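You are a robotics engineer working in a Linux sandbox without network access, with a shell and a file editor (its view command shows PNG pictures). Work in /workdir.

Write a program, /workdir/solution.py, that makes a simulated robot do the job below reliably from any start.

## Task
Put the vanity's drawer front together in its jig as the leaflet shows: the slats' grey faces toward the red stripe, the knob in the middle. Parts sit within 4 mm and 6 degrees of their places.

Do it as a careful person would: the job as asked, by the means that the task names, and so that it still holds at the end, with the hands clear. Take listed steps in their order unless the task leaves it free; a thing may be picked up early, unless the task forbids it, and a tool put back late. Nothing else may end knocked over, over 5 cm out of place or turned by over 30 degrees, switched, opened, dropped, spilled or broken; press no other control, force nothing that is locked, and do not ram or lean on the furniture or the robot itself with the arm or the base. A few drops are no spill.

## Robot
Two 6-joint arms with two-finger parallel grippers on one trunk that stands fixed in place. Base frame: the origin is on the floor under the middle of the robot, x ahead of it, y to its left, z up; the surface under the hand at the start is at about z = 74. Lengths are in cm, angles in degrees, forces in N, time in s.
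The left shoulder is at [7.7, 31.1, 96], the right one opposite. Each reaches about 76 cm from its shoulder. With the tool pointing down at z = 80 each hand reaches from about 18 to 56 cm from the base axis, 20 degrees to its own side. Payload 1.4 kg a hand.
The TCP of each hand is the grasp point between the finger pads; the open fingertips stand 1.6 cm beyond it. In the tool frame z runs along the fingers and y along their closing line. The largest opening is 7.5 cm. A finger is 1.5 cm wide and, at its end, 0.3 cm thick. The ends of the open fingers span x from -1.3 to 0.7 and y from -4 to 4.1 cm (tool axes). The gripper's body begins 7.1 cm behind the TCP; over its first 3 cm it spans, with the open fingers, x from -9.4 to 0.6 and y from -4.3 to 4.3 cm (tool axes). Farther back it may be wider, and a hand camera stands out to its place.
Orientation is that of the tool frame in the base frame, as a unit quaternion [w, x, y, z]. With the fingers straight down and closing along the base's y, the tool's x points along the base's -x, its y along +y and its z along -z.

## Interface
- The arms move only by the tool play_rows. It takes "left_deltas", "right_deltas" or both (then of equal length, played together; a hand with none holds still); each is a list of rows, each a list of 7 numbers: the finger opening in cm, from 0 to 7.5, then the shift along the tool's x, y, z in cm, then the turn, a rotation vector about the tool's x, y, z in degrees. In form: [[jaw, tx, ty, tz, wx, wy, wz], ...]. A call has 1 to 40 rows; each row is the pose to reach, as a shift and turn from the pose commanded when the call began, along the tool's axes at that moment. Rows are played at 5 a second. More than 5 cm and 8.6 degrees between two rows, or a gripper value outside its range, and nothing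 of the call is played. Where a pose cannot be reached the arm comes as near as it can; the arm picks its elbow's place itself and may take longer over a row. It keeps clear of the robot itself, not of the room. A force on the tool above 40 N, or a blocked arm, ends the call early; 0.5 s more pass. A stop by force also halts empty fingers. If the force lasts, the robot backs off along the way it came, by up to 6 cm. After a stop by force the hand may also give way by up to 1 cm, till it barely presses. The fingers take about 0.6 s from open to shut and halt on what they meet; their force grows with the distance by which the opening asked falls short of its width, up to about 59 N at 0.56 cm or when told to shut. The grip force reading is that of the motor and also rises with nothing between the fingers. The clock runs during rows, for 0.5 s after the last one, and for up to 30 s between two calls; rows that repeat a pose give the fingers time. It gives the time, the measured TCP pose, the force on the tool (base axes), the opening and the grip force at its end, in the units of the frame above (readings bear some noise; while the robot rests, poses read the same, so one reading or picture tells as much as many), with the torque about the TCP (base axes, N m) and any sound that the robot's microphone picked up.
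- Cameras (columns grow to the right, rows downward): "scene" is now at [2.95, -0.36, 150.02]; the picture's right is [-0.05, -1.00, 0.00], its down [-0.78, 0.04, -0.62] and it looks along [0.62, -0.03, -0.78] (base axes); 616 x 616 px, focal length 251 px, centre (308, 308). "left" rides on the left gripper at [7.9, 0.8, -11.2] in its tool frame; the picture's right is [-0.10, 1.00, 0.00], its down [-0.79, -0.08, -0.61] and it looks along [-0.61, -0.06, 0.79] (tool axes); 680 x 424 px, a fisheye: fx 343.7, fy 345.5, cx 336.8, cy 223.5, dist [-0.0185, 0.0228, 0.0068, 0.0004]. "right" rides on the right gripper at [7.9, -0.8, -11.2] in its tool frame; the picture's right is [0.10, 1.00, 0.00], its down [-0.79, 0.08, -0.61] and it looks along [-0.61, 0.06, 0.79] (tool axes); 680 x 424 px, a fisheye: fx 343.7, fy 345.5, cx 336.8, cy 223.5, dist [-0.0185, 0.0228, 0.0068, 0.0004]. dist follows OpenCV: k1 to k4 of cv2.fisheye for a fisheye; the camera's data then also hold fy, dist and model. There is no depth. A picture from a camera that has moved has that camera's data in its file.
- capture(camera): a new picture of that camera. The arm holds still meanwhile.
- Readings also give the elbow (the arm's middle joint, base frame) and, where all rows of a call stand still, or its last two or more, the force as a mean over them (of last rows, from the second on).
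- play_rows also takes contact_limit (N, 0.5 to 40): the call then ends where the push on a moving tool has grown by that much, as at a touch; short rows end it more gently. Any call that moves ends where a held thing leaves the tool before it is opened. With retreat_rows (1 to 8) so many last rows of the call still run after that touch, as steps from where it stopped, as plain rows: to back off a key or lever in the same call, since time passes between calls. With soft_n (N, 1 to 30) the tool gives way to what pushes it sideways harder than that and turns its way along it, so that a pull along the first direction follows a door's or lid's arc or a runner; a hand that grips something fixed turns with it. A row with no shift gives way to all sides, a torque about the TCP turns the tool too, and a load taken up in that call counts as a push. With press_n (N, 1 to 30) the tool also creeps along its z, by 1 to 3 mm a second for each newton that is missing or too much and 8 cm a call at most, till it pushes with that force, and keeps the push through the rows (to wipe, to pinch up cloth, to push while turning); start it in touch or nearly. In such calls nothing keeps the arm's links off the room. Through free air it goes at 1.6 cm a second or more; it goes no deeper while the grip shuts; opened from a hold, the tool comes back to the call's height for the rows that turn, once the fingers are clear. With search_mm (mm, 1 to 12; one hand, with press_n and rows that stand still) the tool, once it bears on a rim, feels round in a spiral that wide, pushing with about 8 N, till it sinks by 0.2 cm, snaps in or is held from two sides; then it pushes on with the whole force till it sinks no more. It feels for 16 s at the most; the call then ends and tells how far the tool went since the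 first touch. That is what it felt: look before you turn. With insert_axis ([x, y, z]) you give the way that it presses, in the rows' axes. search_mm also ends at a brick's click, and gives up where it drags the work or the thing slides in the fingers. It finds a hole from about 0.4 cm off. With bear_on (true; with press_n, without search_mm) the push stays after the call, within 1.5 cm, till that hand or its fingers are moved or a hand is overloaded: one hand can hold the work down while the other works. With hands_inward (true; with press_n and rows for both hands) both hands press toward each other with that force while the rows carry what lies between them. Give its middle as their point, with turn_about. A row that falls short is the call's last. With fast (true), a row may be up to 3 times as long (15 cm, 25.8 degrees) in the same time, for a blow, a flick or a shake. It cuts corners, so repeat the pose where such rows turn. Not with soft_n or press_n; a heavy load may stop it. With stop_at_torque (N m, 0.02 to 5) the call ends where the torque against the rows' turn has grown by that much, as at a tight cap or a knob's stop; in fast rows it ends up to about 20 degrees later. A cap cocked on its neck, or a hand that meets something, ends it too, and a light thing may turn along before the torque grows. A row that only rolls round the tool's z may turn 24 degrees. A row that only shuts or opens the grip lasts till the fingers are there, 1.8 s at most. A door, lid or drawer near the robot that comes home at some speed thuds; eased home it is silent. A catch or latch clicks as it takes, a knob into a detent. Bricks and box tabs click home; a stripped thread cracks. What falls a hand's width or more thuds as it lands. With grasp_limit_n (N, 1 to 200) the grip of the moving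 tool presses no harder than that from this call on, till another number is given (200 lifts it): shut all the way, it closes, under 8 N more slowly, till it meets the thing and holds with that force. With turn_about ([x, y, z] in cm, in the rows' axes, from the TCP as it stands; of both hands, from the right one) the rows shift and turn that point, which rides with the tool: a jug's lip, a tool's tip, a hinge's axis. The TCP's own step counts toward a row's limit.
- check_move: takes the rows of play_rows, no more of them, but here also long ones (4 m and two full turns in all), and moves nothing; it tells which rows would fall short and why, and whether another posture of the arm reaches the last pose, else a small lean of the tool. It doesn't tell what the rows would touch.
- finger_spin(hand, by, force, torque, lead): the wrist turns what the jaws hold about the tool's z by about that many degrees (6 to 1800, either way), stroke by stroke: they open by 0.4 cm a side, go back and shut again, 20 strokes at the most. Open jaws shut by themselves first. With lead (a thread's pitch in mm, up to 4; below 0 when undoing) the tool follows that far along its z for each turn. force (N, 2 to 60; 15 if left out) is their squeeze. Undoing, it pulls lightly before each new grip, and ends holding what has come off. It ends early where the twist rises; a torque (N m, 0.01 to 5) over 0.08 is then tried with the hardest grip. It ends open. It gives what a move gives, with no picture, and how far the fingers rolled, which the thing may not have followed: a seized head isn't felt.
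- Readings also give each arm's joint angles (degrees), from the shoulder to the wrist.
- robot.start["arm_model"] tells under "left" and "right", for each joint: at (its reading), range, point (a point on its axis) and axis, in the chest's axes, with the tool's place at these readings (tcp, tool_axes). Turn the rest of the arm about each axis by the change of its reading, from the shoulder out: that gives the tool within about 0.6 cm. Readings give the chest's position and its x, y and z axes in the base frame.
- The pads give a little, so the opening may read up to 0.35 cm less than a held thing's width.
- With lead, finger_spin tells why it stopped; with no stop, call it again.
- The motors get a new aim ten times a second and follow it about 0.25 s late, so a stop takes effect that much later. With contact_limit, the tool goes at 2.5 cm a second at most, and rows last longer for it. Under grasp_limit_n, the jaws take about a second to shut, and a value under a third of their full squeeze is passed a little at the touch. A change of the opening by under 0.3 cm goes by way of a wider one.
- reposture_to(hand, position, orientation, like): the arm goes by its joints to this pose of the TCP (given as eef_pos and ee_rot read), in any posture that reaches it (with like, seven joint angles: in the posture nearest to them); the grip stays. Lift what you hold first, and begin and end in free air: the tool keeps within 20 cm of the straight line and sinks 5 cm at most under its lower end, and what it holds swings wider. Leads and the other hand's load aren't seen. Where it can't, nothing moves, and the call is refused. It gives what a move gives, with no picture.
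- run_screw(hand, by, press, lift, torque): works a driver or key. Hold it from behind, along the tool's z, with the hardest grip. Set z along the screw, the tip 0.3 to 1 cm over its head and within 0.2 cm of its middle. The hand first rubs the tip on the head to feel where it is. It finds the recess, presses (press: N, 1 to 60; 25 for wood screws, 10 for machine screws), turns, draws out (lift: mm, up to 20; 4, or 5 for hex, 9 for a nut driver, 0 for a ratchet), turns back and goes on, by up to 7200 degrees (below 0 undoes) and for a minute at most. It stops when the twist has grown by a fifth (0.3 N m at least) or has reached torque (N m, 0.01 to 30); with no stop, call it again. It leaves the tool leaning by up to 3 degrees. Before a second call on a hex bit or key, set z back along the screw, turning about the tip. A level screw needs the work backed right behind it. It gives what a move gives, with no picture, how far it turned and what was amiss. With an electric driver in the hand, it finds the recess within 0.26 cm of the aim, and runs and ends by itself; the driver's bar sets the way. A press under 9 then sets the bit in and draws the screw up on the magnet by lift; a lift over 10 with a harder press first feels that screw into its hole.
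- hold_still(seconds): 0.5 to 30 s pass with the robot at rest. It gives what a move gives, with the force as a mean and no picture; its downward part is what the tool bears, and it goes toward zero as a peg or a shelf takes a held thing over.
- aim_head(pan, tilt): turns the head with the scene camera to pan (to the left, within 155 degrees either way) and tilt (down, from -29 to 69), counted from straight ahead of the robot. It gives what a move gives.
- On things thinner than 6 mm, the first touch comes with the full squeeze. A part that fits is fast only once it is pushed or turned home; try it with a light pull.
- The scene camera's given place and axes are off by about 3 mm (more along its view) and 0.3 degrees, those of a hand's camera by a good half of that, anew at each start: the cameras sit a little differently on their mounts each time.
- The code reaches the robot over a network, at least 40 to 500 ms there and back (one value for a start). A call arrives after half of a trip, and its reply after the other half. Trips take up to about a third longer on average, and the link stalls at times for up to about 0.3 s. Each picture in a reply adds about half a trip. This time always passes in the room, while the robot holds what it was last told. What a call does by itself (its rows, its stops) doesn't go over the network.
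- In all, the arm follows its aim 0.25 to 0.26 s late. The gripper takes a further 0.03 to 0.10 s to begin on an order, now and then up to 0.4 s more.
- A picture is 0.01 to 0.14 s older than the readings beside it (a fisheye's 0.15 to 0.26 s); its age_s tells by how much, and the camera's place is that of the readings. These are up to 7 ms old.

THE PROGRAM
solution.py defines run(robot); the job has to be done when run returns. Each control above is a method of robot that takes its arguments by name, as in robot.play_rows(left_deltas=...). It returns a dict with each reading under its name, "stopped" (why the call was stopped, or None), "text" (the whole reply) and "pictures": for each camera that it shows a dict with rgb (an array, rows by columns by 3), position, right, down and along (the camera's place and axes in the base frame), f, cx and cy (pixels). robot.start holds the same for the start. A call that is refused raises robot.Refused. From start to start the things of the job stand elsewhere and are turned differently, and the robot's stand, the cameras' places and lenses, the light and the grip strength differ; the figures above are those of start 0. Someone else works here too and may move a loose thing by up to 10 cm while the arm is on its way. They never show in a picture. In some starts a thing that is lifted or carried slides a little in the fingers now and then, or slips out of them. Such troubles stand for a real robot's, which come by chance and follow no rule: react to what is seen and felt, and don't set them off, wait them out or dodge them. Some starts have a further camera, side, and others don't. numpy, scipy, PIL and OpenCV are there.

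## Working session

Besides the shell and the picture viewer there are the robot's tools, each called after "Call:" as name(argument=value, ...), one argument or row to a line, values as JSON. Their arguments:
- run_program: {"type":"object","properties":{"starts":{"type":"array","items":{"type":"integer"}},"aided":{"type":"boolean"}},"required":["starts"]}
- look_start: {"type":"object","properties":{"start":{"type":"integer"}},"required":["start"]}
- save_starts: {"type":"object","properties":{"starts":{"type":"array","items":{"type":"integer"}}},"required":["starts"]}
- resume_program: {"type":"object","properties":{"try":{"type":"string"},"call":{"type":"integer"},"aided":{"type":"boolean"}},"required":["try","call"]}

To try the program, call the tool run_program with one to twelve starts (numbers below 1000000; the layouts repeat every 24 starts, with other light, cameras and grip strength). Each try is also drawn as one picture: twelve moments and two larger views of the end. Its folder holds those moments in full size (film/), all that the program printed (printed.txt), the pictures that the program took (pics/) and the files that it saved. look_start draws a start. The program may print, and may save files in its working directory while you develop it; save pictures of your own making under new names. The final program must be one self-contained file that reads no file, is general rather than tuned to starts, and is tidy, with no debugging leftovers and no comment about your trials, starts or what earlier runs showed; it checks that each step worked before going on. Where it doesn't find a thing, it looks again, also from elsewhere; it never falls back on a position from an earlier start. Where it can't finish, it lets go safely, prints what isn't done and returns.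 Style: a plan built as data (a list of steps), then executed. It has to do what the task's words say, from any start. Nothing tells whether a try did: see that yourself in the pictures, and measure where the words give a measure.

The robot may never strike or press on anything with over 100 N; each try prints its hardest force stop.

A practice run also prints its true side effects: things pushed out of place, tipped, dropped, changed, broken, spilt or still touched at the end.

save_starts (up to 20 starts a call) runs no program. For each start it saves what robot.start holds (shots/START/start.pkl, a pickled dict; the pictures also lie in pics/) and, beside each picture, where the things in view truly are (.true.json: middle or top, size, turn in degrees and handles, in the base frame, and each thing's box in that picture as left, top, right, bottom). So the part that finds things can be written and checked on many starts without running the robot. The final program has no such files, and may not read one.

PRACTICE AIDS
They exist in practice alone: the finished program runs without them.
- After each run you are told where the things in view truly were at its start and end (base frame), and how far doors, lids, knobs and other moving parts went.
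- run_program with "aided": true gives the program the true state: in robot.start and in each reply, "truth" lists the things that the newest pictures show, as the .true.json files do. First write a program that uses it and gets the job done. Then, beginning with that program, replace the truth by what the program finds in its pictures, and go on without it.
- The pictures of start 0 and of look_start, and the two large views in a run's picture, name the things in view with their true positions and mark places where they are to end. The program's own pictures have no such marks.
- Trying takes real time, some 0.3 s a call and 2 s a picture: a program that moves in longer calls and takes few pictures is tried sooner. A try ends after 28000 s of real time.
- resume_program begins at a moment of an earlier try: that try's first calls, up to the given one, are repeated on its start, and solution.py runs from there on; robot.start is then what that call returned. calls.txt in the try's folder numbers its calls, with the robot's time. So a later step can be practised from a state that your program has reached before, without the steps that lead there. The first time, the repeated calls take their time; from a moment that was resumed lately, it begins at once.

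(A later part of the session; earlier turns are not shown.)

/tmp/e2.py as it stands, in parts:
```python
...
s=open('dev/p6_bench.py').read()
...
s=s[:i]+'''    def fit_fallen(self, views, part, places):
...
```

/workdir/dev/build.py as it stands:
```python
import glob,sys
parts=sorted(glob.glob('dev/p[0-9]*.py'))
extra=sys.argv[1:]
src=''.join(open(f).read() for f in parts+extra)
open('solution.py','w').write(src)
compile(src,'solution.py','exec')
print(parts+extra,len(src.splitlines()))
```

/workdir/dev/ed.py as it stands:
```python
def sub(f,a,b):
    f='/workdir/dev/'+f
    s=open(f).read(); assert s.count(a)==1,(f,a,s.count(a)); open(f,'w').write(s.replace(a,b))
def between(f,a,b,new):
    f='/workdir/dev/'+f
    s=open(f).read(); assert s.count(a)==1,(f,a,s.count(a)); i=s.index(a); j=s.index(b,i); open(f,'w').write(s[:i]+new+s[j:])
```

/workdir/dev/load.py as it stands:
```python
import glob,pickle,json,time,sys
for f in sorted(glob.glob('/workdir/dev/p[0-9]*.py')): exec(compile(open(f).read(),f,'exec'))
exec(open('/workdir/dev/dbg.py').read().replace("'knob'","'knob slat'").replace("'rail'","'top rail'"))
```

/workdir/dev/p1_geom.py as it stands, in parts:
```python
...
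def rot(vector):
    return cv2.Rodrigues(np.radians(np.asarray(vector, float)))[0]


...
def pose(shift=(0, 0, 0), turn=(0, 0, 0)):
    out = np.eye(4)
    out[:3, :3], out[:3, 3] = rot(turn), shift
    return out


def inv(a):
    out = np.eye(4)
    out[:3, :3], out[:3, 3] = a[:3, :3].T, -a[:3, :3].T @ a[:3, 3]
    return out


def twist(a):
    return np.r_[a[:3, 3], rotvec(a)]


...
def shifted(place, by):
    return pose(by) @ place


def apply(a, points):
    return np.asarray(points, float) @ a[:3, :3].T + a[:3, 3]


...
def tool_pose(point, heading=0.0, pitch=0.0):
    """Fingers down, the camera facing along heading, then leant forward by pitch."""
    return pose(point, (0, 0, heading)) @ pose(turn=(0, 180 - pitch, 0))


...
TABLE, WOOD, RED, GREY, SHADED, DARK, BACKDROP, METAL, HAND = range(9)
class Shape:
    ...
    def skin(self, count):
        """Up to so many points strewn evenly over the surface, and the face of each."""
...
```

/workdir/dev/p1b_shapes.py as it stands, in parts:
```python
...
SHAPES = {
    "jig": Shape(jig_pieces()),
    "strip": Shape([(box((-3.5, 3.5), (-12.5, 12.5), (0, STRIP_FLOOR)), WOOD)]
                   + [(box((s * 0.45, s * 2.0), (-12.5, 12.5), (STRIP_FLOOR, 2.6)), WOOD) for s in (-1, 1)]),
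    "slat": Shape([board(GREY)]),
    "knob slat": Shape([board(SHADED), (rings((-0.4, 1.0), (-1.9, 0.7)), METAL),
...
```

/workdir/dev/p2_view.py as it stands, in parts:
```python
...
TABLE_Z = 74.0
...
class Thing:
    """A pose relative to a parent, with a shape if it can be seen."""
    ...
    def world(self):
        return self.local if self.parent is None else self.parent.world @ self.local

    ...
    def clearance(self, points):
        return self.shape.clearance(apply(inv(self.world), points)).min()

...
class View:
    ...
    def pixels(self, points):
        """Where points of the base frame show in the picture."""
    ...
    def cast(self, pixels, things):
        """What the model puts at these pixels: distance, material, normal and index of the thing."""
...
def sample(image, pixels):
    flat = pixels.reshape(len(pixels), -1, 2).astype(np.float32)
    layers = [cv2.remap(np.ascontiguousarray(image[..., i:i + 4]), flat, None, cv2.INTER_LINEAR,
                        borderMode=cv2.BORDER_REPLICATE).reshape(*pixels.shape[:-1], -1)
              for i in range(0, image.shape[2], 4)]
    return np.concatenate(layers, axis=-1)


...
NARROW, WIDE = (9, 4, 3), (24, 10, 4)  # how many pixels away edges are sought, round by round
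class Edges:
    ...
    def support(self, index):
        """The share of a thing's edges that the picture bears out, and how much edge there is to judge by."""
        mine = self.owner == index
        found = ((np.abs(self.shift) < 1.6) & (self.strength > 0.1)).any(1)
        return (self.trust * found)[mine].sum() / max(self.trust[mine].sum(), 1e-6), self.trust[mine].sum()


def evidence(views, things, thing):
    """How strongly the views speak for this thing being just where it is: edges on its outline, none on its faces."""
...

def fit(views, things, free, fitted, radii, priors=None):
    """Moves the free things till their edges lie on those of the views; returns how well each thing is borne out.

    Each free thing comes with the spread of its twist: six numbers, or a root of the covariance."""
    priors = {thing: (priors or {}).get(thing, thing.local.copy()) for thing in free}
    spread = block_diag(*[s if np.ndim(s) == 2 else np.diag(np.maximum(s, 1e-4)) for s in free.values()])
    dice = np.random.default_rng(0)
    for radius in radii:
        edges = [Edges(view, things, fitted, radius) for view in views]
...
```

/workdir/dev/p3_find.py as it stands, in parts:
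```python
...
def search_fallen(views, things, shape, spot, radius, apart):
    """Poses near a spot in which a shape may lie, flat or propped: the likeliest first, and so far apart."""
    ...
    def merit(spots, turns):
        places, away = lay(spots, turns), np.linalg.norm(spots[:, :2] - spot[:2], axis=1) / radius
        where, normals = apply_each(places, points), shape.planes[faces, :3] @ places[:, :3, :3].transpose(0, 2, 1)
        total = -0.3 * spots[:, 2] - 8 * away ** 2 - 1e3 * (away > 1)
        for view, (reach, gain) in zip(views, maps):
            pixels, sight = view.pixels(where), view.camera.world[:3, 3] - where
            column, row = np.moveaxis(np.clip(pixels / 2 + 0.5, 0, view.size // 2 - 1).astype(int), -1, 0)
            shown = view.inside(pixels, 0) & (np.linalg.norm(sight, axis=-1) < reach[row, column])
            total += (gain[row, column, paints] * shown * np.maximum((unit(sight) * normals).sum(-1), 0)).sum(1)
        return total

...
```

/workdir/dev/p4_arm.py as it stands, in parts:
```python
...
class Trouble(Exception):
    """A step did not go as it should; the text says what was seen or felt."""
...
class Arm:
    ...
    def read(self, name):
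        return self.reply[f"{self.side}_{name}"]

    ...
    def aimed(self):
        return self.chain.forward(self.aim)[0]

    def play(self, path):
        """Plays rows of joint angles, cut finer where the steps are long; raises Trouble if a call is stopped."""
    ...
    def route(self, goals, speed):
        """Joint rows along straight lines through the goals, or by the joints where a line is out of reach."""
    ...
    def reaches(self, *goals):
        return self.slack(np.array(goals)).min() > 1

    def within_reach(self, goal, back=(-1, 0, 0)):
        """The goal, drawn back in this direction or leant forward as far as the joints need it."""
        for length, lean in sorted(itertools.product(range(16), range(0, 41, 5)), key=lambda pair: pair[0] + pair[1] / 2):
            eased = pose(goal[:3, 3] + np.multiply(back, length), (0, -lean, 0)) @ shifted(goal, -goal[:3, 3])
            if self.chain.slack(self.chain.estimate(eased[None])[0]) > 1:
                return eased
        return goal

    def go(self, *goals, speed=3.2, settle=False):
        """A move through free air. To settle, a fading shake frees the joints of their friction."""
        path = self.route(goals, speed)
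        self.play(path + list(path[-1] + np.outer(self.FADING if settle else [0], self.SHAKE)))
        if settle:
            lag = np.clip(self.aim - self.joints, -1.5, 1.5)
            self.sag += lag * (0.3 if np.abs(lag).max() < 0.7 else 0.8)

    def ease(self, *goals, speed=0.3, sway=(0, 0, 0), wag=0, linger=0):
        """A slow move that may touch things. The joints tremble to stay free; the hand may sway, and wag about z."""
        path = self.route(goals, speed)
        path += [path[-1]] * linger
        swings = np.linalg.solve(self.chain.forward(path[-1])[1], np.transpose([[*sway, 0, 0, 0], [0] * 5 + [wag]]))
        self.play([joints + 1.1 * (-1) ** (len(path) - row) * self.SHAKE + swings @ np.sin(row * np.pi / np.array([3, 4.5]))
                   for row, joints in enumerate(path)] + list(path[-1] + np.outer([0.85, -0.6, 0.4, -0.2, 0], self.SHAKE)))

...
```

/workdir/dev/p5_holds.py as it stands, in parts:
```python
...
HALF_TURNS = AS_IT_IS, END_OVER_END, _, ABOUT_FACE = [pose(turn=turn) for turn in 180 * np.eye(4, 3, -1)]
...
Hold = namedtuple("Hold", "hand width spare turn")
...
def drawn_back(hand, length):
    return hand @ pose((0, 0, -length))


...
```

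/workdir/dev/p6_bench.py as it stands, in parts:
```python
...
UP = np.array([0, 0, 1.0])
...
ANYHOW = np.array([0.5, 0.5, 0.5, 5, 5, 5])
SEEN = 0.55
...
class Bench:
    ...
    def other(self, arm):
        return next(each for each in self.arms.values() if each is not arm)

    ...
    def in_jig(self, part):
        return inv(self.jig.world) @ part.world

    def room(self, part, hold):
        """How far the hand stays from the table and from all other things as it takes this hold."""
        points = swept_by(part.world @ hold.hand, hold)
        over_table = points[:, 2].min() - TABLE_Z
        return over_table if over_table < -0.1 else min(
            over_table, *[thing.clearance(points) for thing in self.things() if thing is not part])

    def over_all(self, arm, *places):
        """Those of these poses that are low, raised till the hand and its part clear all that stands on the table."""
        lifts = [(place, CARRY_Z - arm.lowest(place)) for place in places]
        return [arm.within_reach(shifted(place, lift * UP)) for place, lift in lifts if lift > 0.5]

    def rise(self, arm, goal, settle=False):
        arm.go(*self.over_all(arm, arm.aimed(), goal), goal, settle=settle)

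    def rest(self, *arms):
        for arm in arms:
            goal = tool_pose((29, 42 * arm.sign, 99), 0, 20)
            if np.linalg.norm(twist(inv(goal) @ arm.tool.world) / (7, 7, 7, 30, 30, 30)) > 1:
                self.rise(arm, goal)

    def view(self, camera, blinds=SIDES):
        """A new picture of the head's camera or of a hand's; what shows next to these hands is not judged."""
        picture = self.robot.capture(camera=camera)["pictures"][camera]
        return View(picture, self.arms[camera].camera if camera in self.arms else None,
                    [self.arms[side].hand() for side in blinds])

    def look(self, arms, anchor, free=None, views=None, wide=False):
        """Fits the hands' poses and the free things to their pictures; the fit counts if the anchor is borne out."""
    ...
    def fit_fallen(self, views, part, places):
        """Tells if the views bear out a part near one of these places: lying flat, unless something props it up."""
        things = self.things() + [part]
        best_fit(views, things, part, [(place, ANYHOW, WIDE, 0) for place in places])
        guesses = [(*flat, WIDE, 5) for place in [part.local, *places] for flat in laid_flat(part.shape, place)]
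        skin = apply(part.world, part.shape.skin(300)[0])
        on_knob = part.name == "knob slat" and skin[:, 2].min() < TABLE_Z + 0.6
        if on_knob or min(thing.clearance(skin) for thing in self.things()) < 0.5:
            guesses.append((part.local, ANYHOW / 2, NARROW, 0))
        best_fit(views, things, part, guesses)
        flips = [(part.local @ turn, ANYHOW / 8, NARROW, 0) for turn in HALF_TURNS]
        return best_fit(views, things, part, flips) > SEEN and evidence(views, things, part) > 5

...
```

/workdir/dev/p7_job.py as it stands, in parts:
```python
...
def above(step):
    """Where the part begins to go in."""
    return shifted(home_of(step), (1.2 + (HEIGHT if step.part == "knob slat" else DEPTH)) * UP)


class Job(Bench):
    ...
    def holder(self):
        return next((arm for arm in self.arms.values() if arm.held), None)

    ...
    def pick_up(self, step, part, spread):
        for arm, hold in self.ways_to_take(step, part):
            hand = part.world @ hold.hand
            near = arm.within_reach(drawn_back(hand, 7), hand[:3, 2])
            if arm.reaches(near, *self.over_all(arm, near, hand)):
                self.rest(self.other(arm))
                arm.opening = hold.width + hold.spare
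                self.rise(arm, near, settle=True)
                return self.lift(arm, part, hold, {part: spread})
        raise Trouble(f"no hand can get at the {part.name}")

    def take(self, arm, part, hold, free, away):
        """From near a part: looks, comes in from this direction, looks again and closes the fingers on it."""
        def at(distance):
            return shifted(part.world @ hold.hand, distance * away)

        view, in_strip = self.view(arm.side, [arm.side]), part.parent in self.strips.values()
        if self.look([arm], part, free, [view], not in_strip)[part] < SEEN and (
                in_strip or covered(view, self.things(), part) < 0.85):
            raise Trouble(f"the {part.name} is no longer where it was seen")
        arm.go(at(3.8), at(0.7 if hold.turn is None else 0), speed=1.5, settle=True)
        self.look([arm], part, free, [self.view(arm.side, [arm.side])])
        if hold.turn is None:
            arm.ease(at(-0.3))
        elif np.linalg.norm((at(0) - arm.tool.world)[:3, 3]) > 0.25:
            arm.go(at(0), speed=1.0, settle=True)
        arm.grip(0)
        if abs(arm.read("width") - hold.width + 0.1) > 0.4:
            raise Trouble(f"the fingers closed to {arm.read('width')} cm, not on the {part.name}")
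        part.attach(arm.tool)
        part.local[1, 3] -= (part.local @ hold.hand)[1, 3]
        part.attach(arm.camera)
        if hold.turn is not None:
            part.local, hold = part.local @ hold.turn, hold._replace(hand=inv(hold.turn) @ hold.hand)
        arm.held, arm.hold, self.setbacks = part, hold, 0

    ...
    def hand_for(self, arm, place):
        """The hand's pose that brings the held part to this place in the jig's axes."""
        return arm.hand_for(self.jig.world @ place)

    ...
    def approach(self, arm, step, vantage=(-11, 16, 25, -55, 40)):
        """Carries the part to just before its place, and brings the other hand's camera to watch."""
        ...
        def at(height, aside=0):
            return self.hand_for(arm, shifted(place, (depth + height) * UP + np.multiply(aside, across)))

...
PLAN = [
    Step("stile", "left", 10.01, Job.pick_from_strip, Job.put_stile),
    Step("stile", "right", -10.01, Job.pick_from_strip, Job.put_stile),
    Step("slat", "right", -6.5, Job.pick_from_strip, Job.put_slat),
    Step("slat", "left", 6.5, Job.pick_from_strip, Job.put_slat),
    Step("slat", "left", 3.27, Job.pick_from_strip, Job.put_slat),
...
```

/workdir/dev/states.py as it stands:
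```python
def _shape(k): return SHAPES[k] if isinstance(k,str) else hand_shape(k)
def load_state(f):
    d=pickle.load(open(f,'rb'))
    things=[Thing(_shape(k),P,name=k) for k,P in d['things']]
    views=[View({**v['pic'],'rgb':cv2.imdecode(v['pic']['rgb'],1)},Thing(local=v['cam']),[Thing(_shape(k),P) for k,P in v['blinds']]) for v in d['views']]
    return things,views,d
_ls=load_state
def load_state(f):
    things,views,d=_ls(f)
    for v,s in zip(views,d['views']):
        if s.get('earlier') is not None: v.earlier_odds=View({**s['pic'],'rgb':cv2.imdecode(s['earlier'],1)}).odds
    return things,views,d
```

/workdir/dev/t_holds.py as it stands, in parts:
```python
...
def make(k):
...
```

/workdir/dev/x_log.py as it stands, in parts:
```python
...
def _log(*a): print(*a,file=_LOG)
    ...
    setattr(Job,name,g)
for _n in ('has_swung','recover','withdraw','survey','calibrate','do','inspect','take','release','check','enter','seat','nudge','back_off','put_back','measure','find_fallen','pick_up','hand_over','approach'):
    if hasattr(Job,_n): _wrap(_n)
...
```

View /workdir/v/a.png

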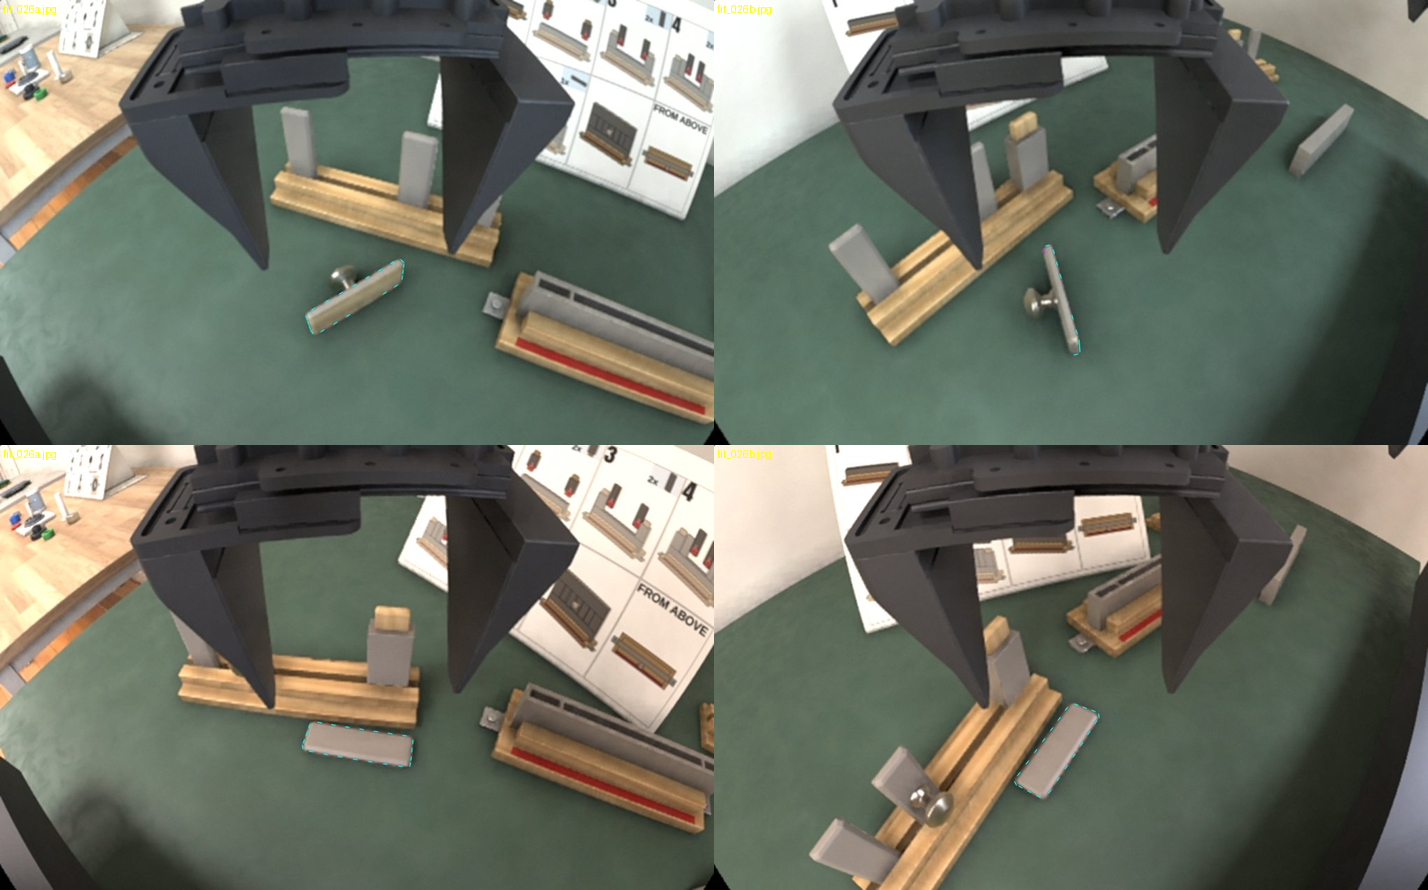

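```bash
cd /workdir; cat > /tmp/e6.py <<'EOF'
exec(open('dev/ed.py').read())
sub('p2_view.py','''def fit(views, things, free, fitted, radii, priors=None):''','''def bare(view, points):
    """The share of these points at which the view shows the bare table."""
    return sample(view.odds, view.pixels(points)[None])[..., TABLE].mean()


def fit(views, things, free, fitted, radii, priors=None):''')
sub('p6_bench.py','''        skin = apply(part.world, part.shape.skin(300)[0])
        on_knob = part.name == "knob slat" and skin[:, 2].min() < TABLE_Z + 0.6
        if on_knob or min(thing.clearance(skin) for thing in self.things()) < 0.5:
''','''        on_knob = part.name == "knob slat" and apply(part.world, skin)[:, 2].min() < TABLE_Z + 0.6
        if on_knob or min(thing.clearance(apply(part.world, skin)) for thing in self.things()) < 0.5:
''')
sub('p6_bench.py','''        things = self.things() + [part]
''','''        things, skin = self.things() + [part], part.shape.skin(300)[0]
''')
sub('p6_bench.py','''        flips = [(part.local @ turn, ANYHOW / 8, NARROW, 0) for turn in HALF_TURNS]
''','''        flips = [(flip, ANYHOW / 8, NARROW, -150 * sum(bare(view, apply(flip, skin)) for view in views))
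                 for flip in part.local @ HALF_TURNS]
''')
sub('p3_find.py','''        total = -0.3 * spots[:, 2] - 8 * away ** 2 - 1e3 * (away > 1)
''','''        gaps = np.min([np.maximum(np.abs(apply(inv(thing.world), places[:, :3, 3])) - thing.shape.high, 0)[:, :2].max(1)
                       for thing in things], axis=0)
        afloat = (spots[:, 2] > 0.6) & (gaps > 2)
        total = -0.3 * spots[:, 2] - 8 * away ** 2 - 1e3 * ((away > 1) | afloat)
''')
EOF
python3 /tmp/e6.py
cat > dev/t_fall.py <<'EOF'
import sys
exec(open('dev/load.py').read());exec(open('dev/states.py').read())
def truth_of(f):
    import os,re
    L=open(os.path.dirname(f)+'/log.txt').read().splitlines(); n=int(f.split('_')[-2]); t=''
    for l in L:
        if 'truth' in l and len(l)>12: t=l
        if l.startswith(f'  fit#{n} '): break
    return t
class B(Bench):
    def __init__(s,things): s.t=things
    def things(s): return s.t
for f in sys.argv[1:]:
    things,views,d=load_state(f)
    shape=SHAPES[d['kind']]; part=Thing(shape,name=d['kind'])
    places=search_fallen(views,things,shape,d['spot'],d['radius'],d['apart'])
    hv=[v for v in views if v.dist is not None]
    print(f[5:],truth_of(f)[8:90],end=' ')
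    if not hv: print([p[:3,3].round() for p in places[:3]]); continue
    if not places: print('none'); continue
    ok=B(things).fit_fallen(hv,part,places[:6])
    print(ok,round(evidence(hv,things+[part],part)),apply(part.world,(-1.4*(part.name=='knob slat'),0,0)).round(1),'up',part.world[2,:3],flush=True)
EOF
F=$(for d in runs/019_start10[289] runs/020_start{108,109,118,119,102,114,116}; do ls $d/state_*_fallen.pkl | head -2; done; ls runs/020_start108/state_*_head.pkl | head -1); export OMP_NUM_THREADS=1 OPENBLAS_NUM_THREADS=1; time (echo $F | tr ' ' '\n' | xargs -P2 -n3 python3 dev/t_fall.py)
```

```text
019_start108/state_029_fallen.pkl  knsla [42.0, 13.2, 75.5] y-75 t90 True 50 [42.  12.8 75.5] up [ 0.03 -1.   -0.01]
019_start102/state_024_fallen.pkl  True 32 [ 59.2 -25.6  80.1] up [ 0.   -0.01  1.  ]
019_start109/state_024_fallen.pkl  plsla [58.2, 45.9, 76.2] y163 t98 | knsla [62.1, 32.0, 76.4] y190 t83 False -13 [61.8 66.6 75.7] up [-1.  0. -0.]
019_start102/state_030_fallen.pkl  True 33 [ 59.2 -25.6  80.1] up [ 0.   -0.01  1.  ]
019_start109/state_028_fallen.pkl  plsla [58.2, 45.9, 76.2] y163 t98 | knsla [62.1, 32.0, 76.4] y190 t83 True 48 [57.2 46.1 76.2] up [-0.03  0.99  0.1 ]
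019_start108/state_024_fallen.pkl  knsla [42.0, 13.2, 75.5] y-75 t90 True 48 [42.  12.8 75.5] up [ 0.03 -1.   -0.01]
020_start108/state_024_fallen.pkl  knsla [55.1, 25.3, 78.3] y-29 t163 False -21 [73.1 15.4 79. ] up [ 0. -0. -1.]
020_start109/state_033_fallen.pkl  knsla [29.7, 0.7, 75.5] y-45 t90 True 37 [29.6  0.3 75.5] up [ 0.03 -1.   -0.  ]
020_start108/state_035_fallen.pkl  knsla [55.1, 25.3, 78.3] y-29 t163 False -26 [72.2 17.7 78.9] up [ 0. -0. -1.]
020_start118/state_024_fallen.pkl  knsla [42.9, 21.6, 75.5] y-26 t90 True 14 [42.7 21.7 75.5] up [ 0.03 -1.   -0.  ]
020_start109/state_024_fallen.pkl  knsla [44.9, 37.6, 75.8] y-73 t90 True 36 [44.9 37.4 75.6] up [-1. -0.  0.]
020_start118/state_042_fallen.pkl  knsla [43.4, 21.7, 75.5] y-27 t90 True 14 [43.1 21.8 75.5] up [ 0.03 -1.   -0.  ]
020_start119/state_024_fallen.pkl  knsla [28.9, 12.3, 75.8] y7 t90 True 58 [29.1 12.6 75.8] up [-1.   -0.    0.01]
020_start102/state_028_fallen.pkl  True 138 [ 32.4 -27.   76.3] up [-0.   -0.01  1.  ]
020_start119/state_033_fallen.pkl  knsla [37.7, -9.8, 75.5] y-70 t90 True 50 [37.8 -9.5 75.5] up [ 0.03 -1.   -0.  ]
020_start114/state_023_fallen.pkl  grrai [41.0, -31.4, 75.6] y33 t107 True 147 [ 40.9 -31.4  75.9] up [-0.98  0.    0.19]
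020_start102/state_023_fallen.pkl  False -2 [ 11.5 -57.7  75. ] up [-1.    0.    0.02]
020_start114/state_038_fallen.pkl  grrai [40.0, -23.7, 75.0] y13 t90 True 118 [ 40.  -23.6  75.1] up [ 1.    0.01 -0.06]
020_start116/state_023_fallen.pkl  grrai [37.8, -14.4, 75.0] y164 t90 True 157 [ 38.1 -14.8  75.1] up [-1.    0.01 -0.04]
020_start116/state_036_fallen.pkl  grrai [39.9, -28.5, 75.0] y176 t90 True 138 [ 40.2 -28.8  75.1] up [ 1.   -0.   -0.01]
020_start108/state_022_head.pkl  knsla [55.1, 25.3, 78.3] y-29 t163 []
real	2m48.449s
user	4m31.473s
sys	0m31.174s
```

```bash
cd /workdir; cat > /tmp/t.py <<'EOF'
exec(open('dev/load.py').read());exec(open('dev/states.py').read())
for f in ('runs/020_start108/state_024_fallen.pkl','runs/020_start108/state_035_fallen.pkl'):
    things,views,d=load_state(f)
    shape=SHAPES[d['kind']]
    print(d['spot'],d['radius'])
    for spot,r in ((d['spot'],d['radius']),(np.array([55.,25,78]),6)):
        places=search_fallen(views,things,shape,spot,r,2)
        print([(p[:3,3].round().tolist(),p[2,:3].round(1).tolist()) for p in places[:8]])
EOF
python3 /tmp/t.py
```

```text
[58.84 20.81 94.65] 13
[([71.0, 16.0, 79.0], [-0.0, 0.7, 0.7])]
[]
[59.61 24.47 74.  ] 13
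[([71.0, 18.0, 79.0], [0.2, 0.6, 0.8])]
[]
```

```bash
cd /workdir; cat > /tmp/e7.py <<'EOF'
exec(open('dev/ed.py').read())
between('p7_job.py','''        view, in_strip = self.view''','''        arm.go(at(3.8)''','''        def support(wide):
            return self.look([arm], part, free, [self.view(arm.side, [arm.side])], wide)[part]

        undisturbed = self.fell_at is None and not self.holder()
        if support(part.parent not in self.strips.values()) < (SEEN if undisturbed else SEEN / 2):
            raise Trouble(f"the {part.name} is no longer where it was seen")
''')
sub('p7_job.py','''        self.look([arm], part, free, [self.view(arm.side, [arm.side])])
''','''        support(False)
''')
sub('p7_job.py','''        raise Trouble(f"no hand can get at the {part.name}")
''','''        self.drag_clear(part)
        raise Trouble(f"no hand could get at the {part.name}")

    def drag_clear(self, part):
        """Drags a lying part into the open, with the tips of the closed fingers on its middle."""
        def openness(way):
            rooms = [min(thing.clearance(skin + share * way) for thing in self.things() if thing is not part)
                     for share in (0.2, 0.5, 1)]
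            return np.minimum(rooms, 3).sum() - 0.2 * abs(middle[0] + way[0] - self.jig.world[0, 3] + 12)

        middle, skin = part.world[:3, 3], apply(part.world, part.shape.skin(300)[0])
        way = max((rot((0, 0, heading)) @ (5, 0, 0) for heading in range(0, 360, 20)), key=openness)
        top = middle + UP * (9 - part.shape.cast(9 * part.world[2, :3], -part.world[2:3, :3])[0][0])
        arms = sorted(self.arms.values(), key=lambda arm: -arm.sign * middle[1])
        for pitch, heading, arm in itertools.product((10, 25, 40), sorted(range(-120, 121, 20), key=abs), arms):
            hand = drawn_back(tool_pose(top, heading, pitch), 1.6)
            path = [shifted(hand, by) for by in (3 * UP, -UP, way - UP, way + 3 * UP)]
            if arm.reaches(*path) and self.room(part, Hold(inv(part.world) @ hand, 0, 0, None)) > 0.2:
                self.rest(self.other(arm))
                arm.opening = 0
                self.rise(arm, path[0], settle=True)
                return arm.ease(*path[1:], speed=0.5)
''')
EOF
python3 /tmp/e7.py; cat > dev/t_drag.py <<'EOF'
__name__='x'
exec(open('/workdir/dev/t_holds.py').read())
job=make(21)
part=Thing(SHAPES['slat'],pose([39.34,19.08,74.41],[-79.2,67.15,89.93]),name='slat'); job.loose.append(part)
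job.rest=lambda *a:None; job.rise=lambda arm,g,settle=0: print('rise',arm.side,twist(g))
for a in job.arms.values(): a.ease=lambda *g,**k: print('ease',[x[:3,3] for x in g])
t=time.time(); job.drag_clear(part); print(time.time()-t)
EOF
python3 dev/t_drag.py; sed -i 's/^DROPS=2/DROPS=2/' dev/x_drop.py; sed -i "s/'has_swung',/'has_swung','drag_clear',/" dev/x_log.py; grep -n "wrap(_n)" -B1 dev/x_log.py
```

```text
rise left [ 38.66  19.08  79.27   0.   155.     0.  ]
ease [array([38.66, 19.08, 75.27]), array([34.83, 15.87, 75.27]), array([34.83, 15.87, 79.27])]
0.3442552089691162
76-for _n in ('has_swung','drag_clear','recover','withdraw','survey','calibrate','do','inspect','take','release','check','enter','seat','nudge','back_off','put_back','measure','find_fallen','pick_up','hand_over','approach'):
77:    if hasattr(Job,_n): _wrap(_n)
```

```bash
cd /workdir; cat > dev/x_drop.py <<'EOF'


# ---- forced drops
KINDS=['slat','slat','knob slat','knob slat','top rail','stile']
_run=run
def run(robot):
    rng=np.random.default_rng(int(np.asarray(robot.start['pictures']['scene']['rgb']).sum())%100003)
    kind=KINDS[rng.integers(len(KINDS))]
    steps=[s for s in PLAN if s.part==kind]; step=steps[rng.integers(len(steps))]
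    todo=['drop']+[['drag'],['stuck']*3,['drop2']][rng.integers(3)]
    if todo[1]=='stuck' and rng.random()<.5: todo=todo[1:]+['drop']
    ways=Job.ways_to_take
    def ways2(self,step,part):
        if todo[:1]==['drag']: todo.pop(0); return iter(())
        return ways(self,step,part)
    Job.ways_to_take=ways2
    def put(self,arm,step):
        what=todo.pop(0) if todo else None
        if what in ('drop','drop2'):
            self.rest(self.other(arm))
            goal=self.hand_for(arm,shifted(above(step),(-2.5,0,1.5)))
            if what=='drop' and self.origin is not None and arm.hold.turn is not None:
                path=arm.route(self.over_all(arm,arm.aimed(),goal)+[goal],3.2)
                path=path[:max(2,int(len(path)*rng.uniform(.1,1)))]
            else:
                self.approach(arm,step); _log('RECOVERED',twist(self.in_jig(arm.held))); print('recovered',end=' ')
                self.rest(self.other(arm))
                path=arm.route([arm.within_reach(shifted(arm.aimed(),(rng.uniform(-3,3),arm.sign*rng.uniform(0,20),2)))],3.2)
            arm.play(path[:-1] or path); arm.opening=7.5; arm.play(path[-1:])
            raise Trouble('dropped')
        if what=='stuck': raise Trouble('stuck')
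        self.approach(arm,step); _log('RECOVERED',twist(self.in_jig(arm.held))); print('RECOVERED',end=' ')
        if kind in('slat','stile'): real(self,arm,step)
        else: raise SystemExit
    real=step.put
    PLAN[:]=[step._replace(put=put)]
    print(step[:3],todo,end=' ')
    Job.check=lambda self,step: None
    try: _run(robot)
    except SystemExit: pass
EOF
python3 dev/build.py dev/x_log.py dev/x_drop.py
```

```text
['dev/p1_geom.py', 'dev/p1b_shapes.py', 'dev/p2_view.py', 'dev/p3_find.py', 'dev/p4_arm.py', 'dev/p5_holds.py', 'dev/p6_bench.py', 'dev/p7_job.py', 'dev/x_log.py', 'dev/x_drop.py'] 1811
```

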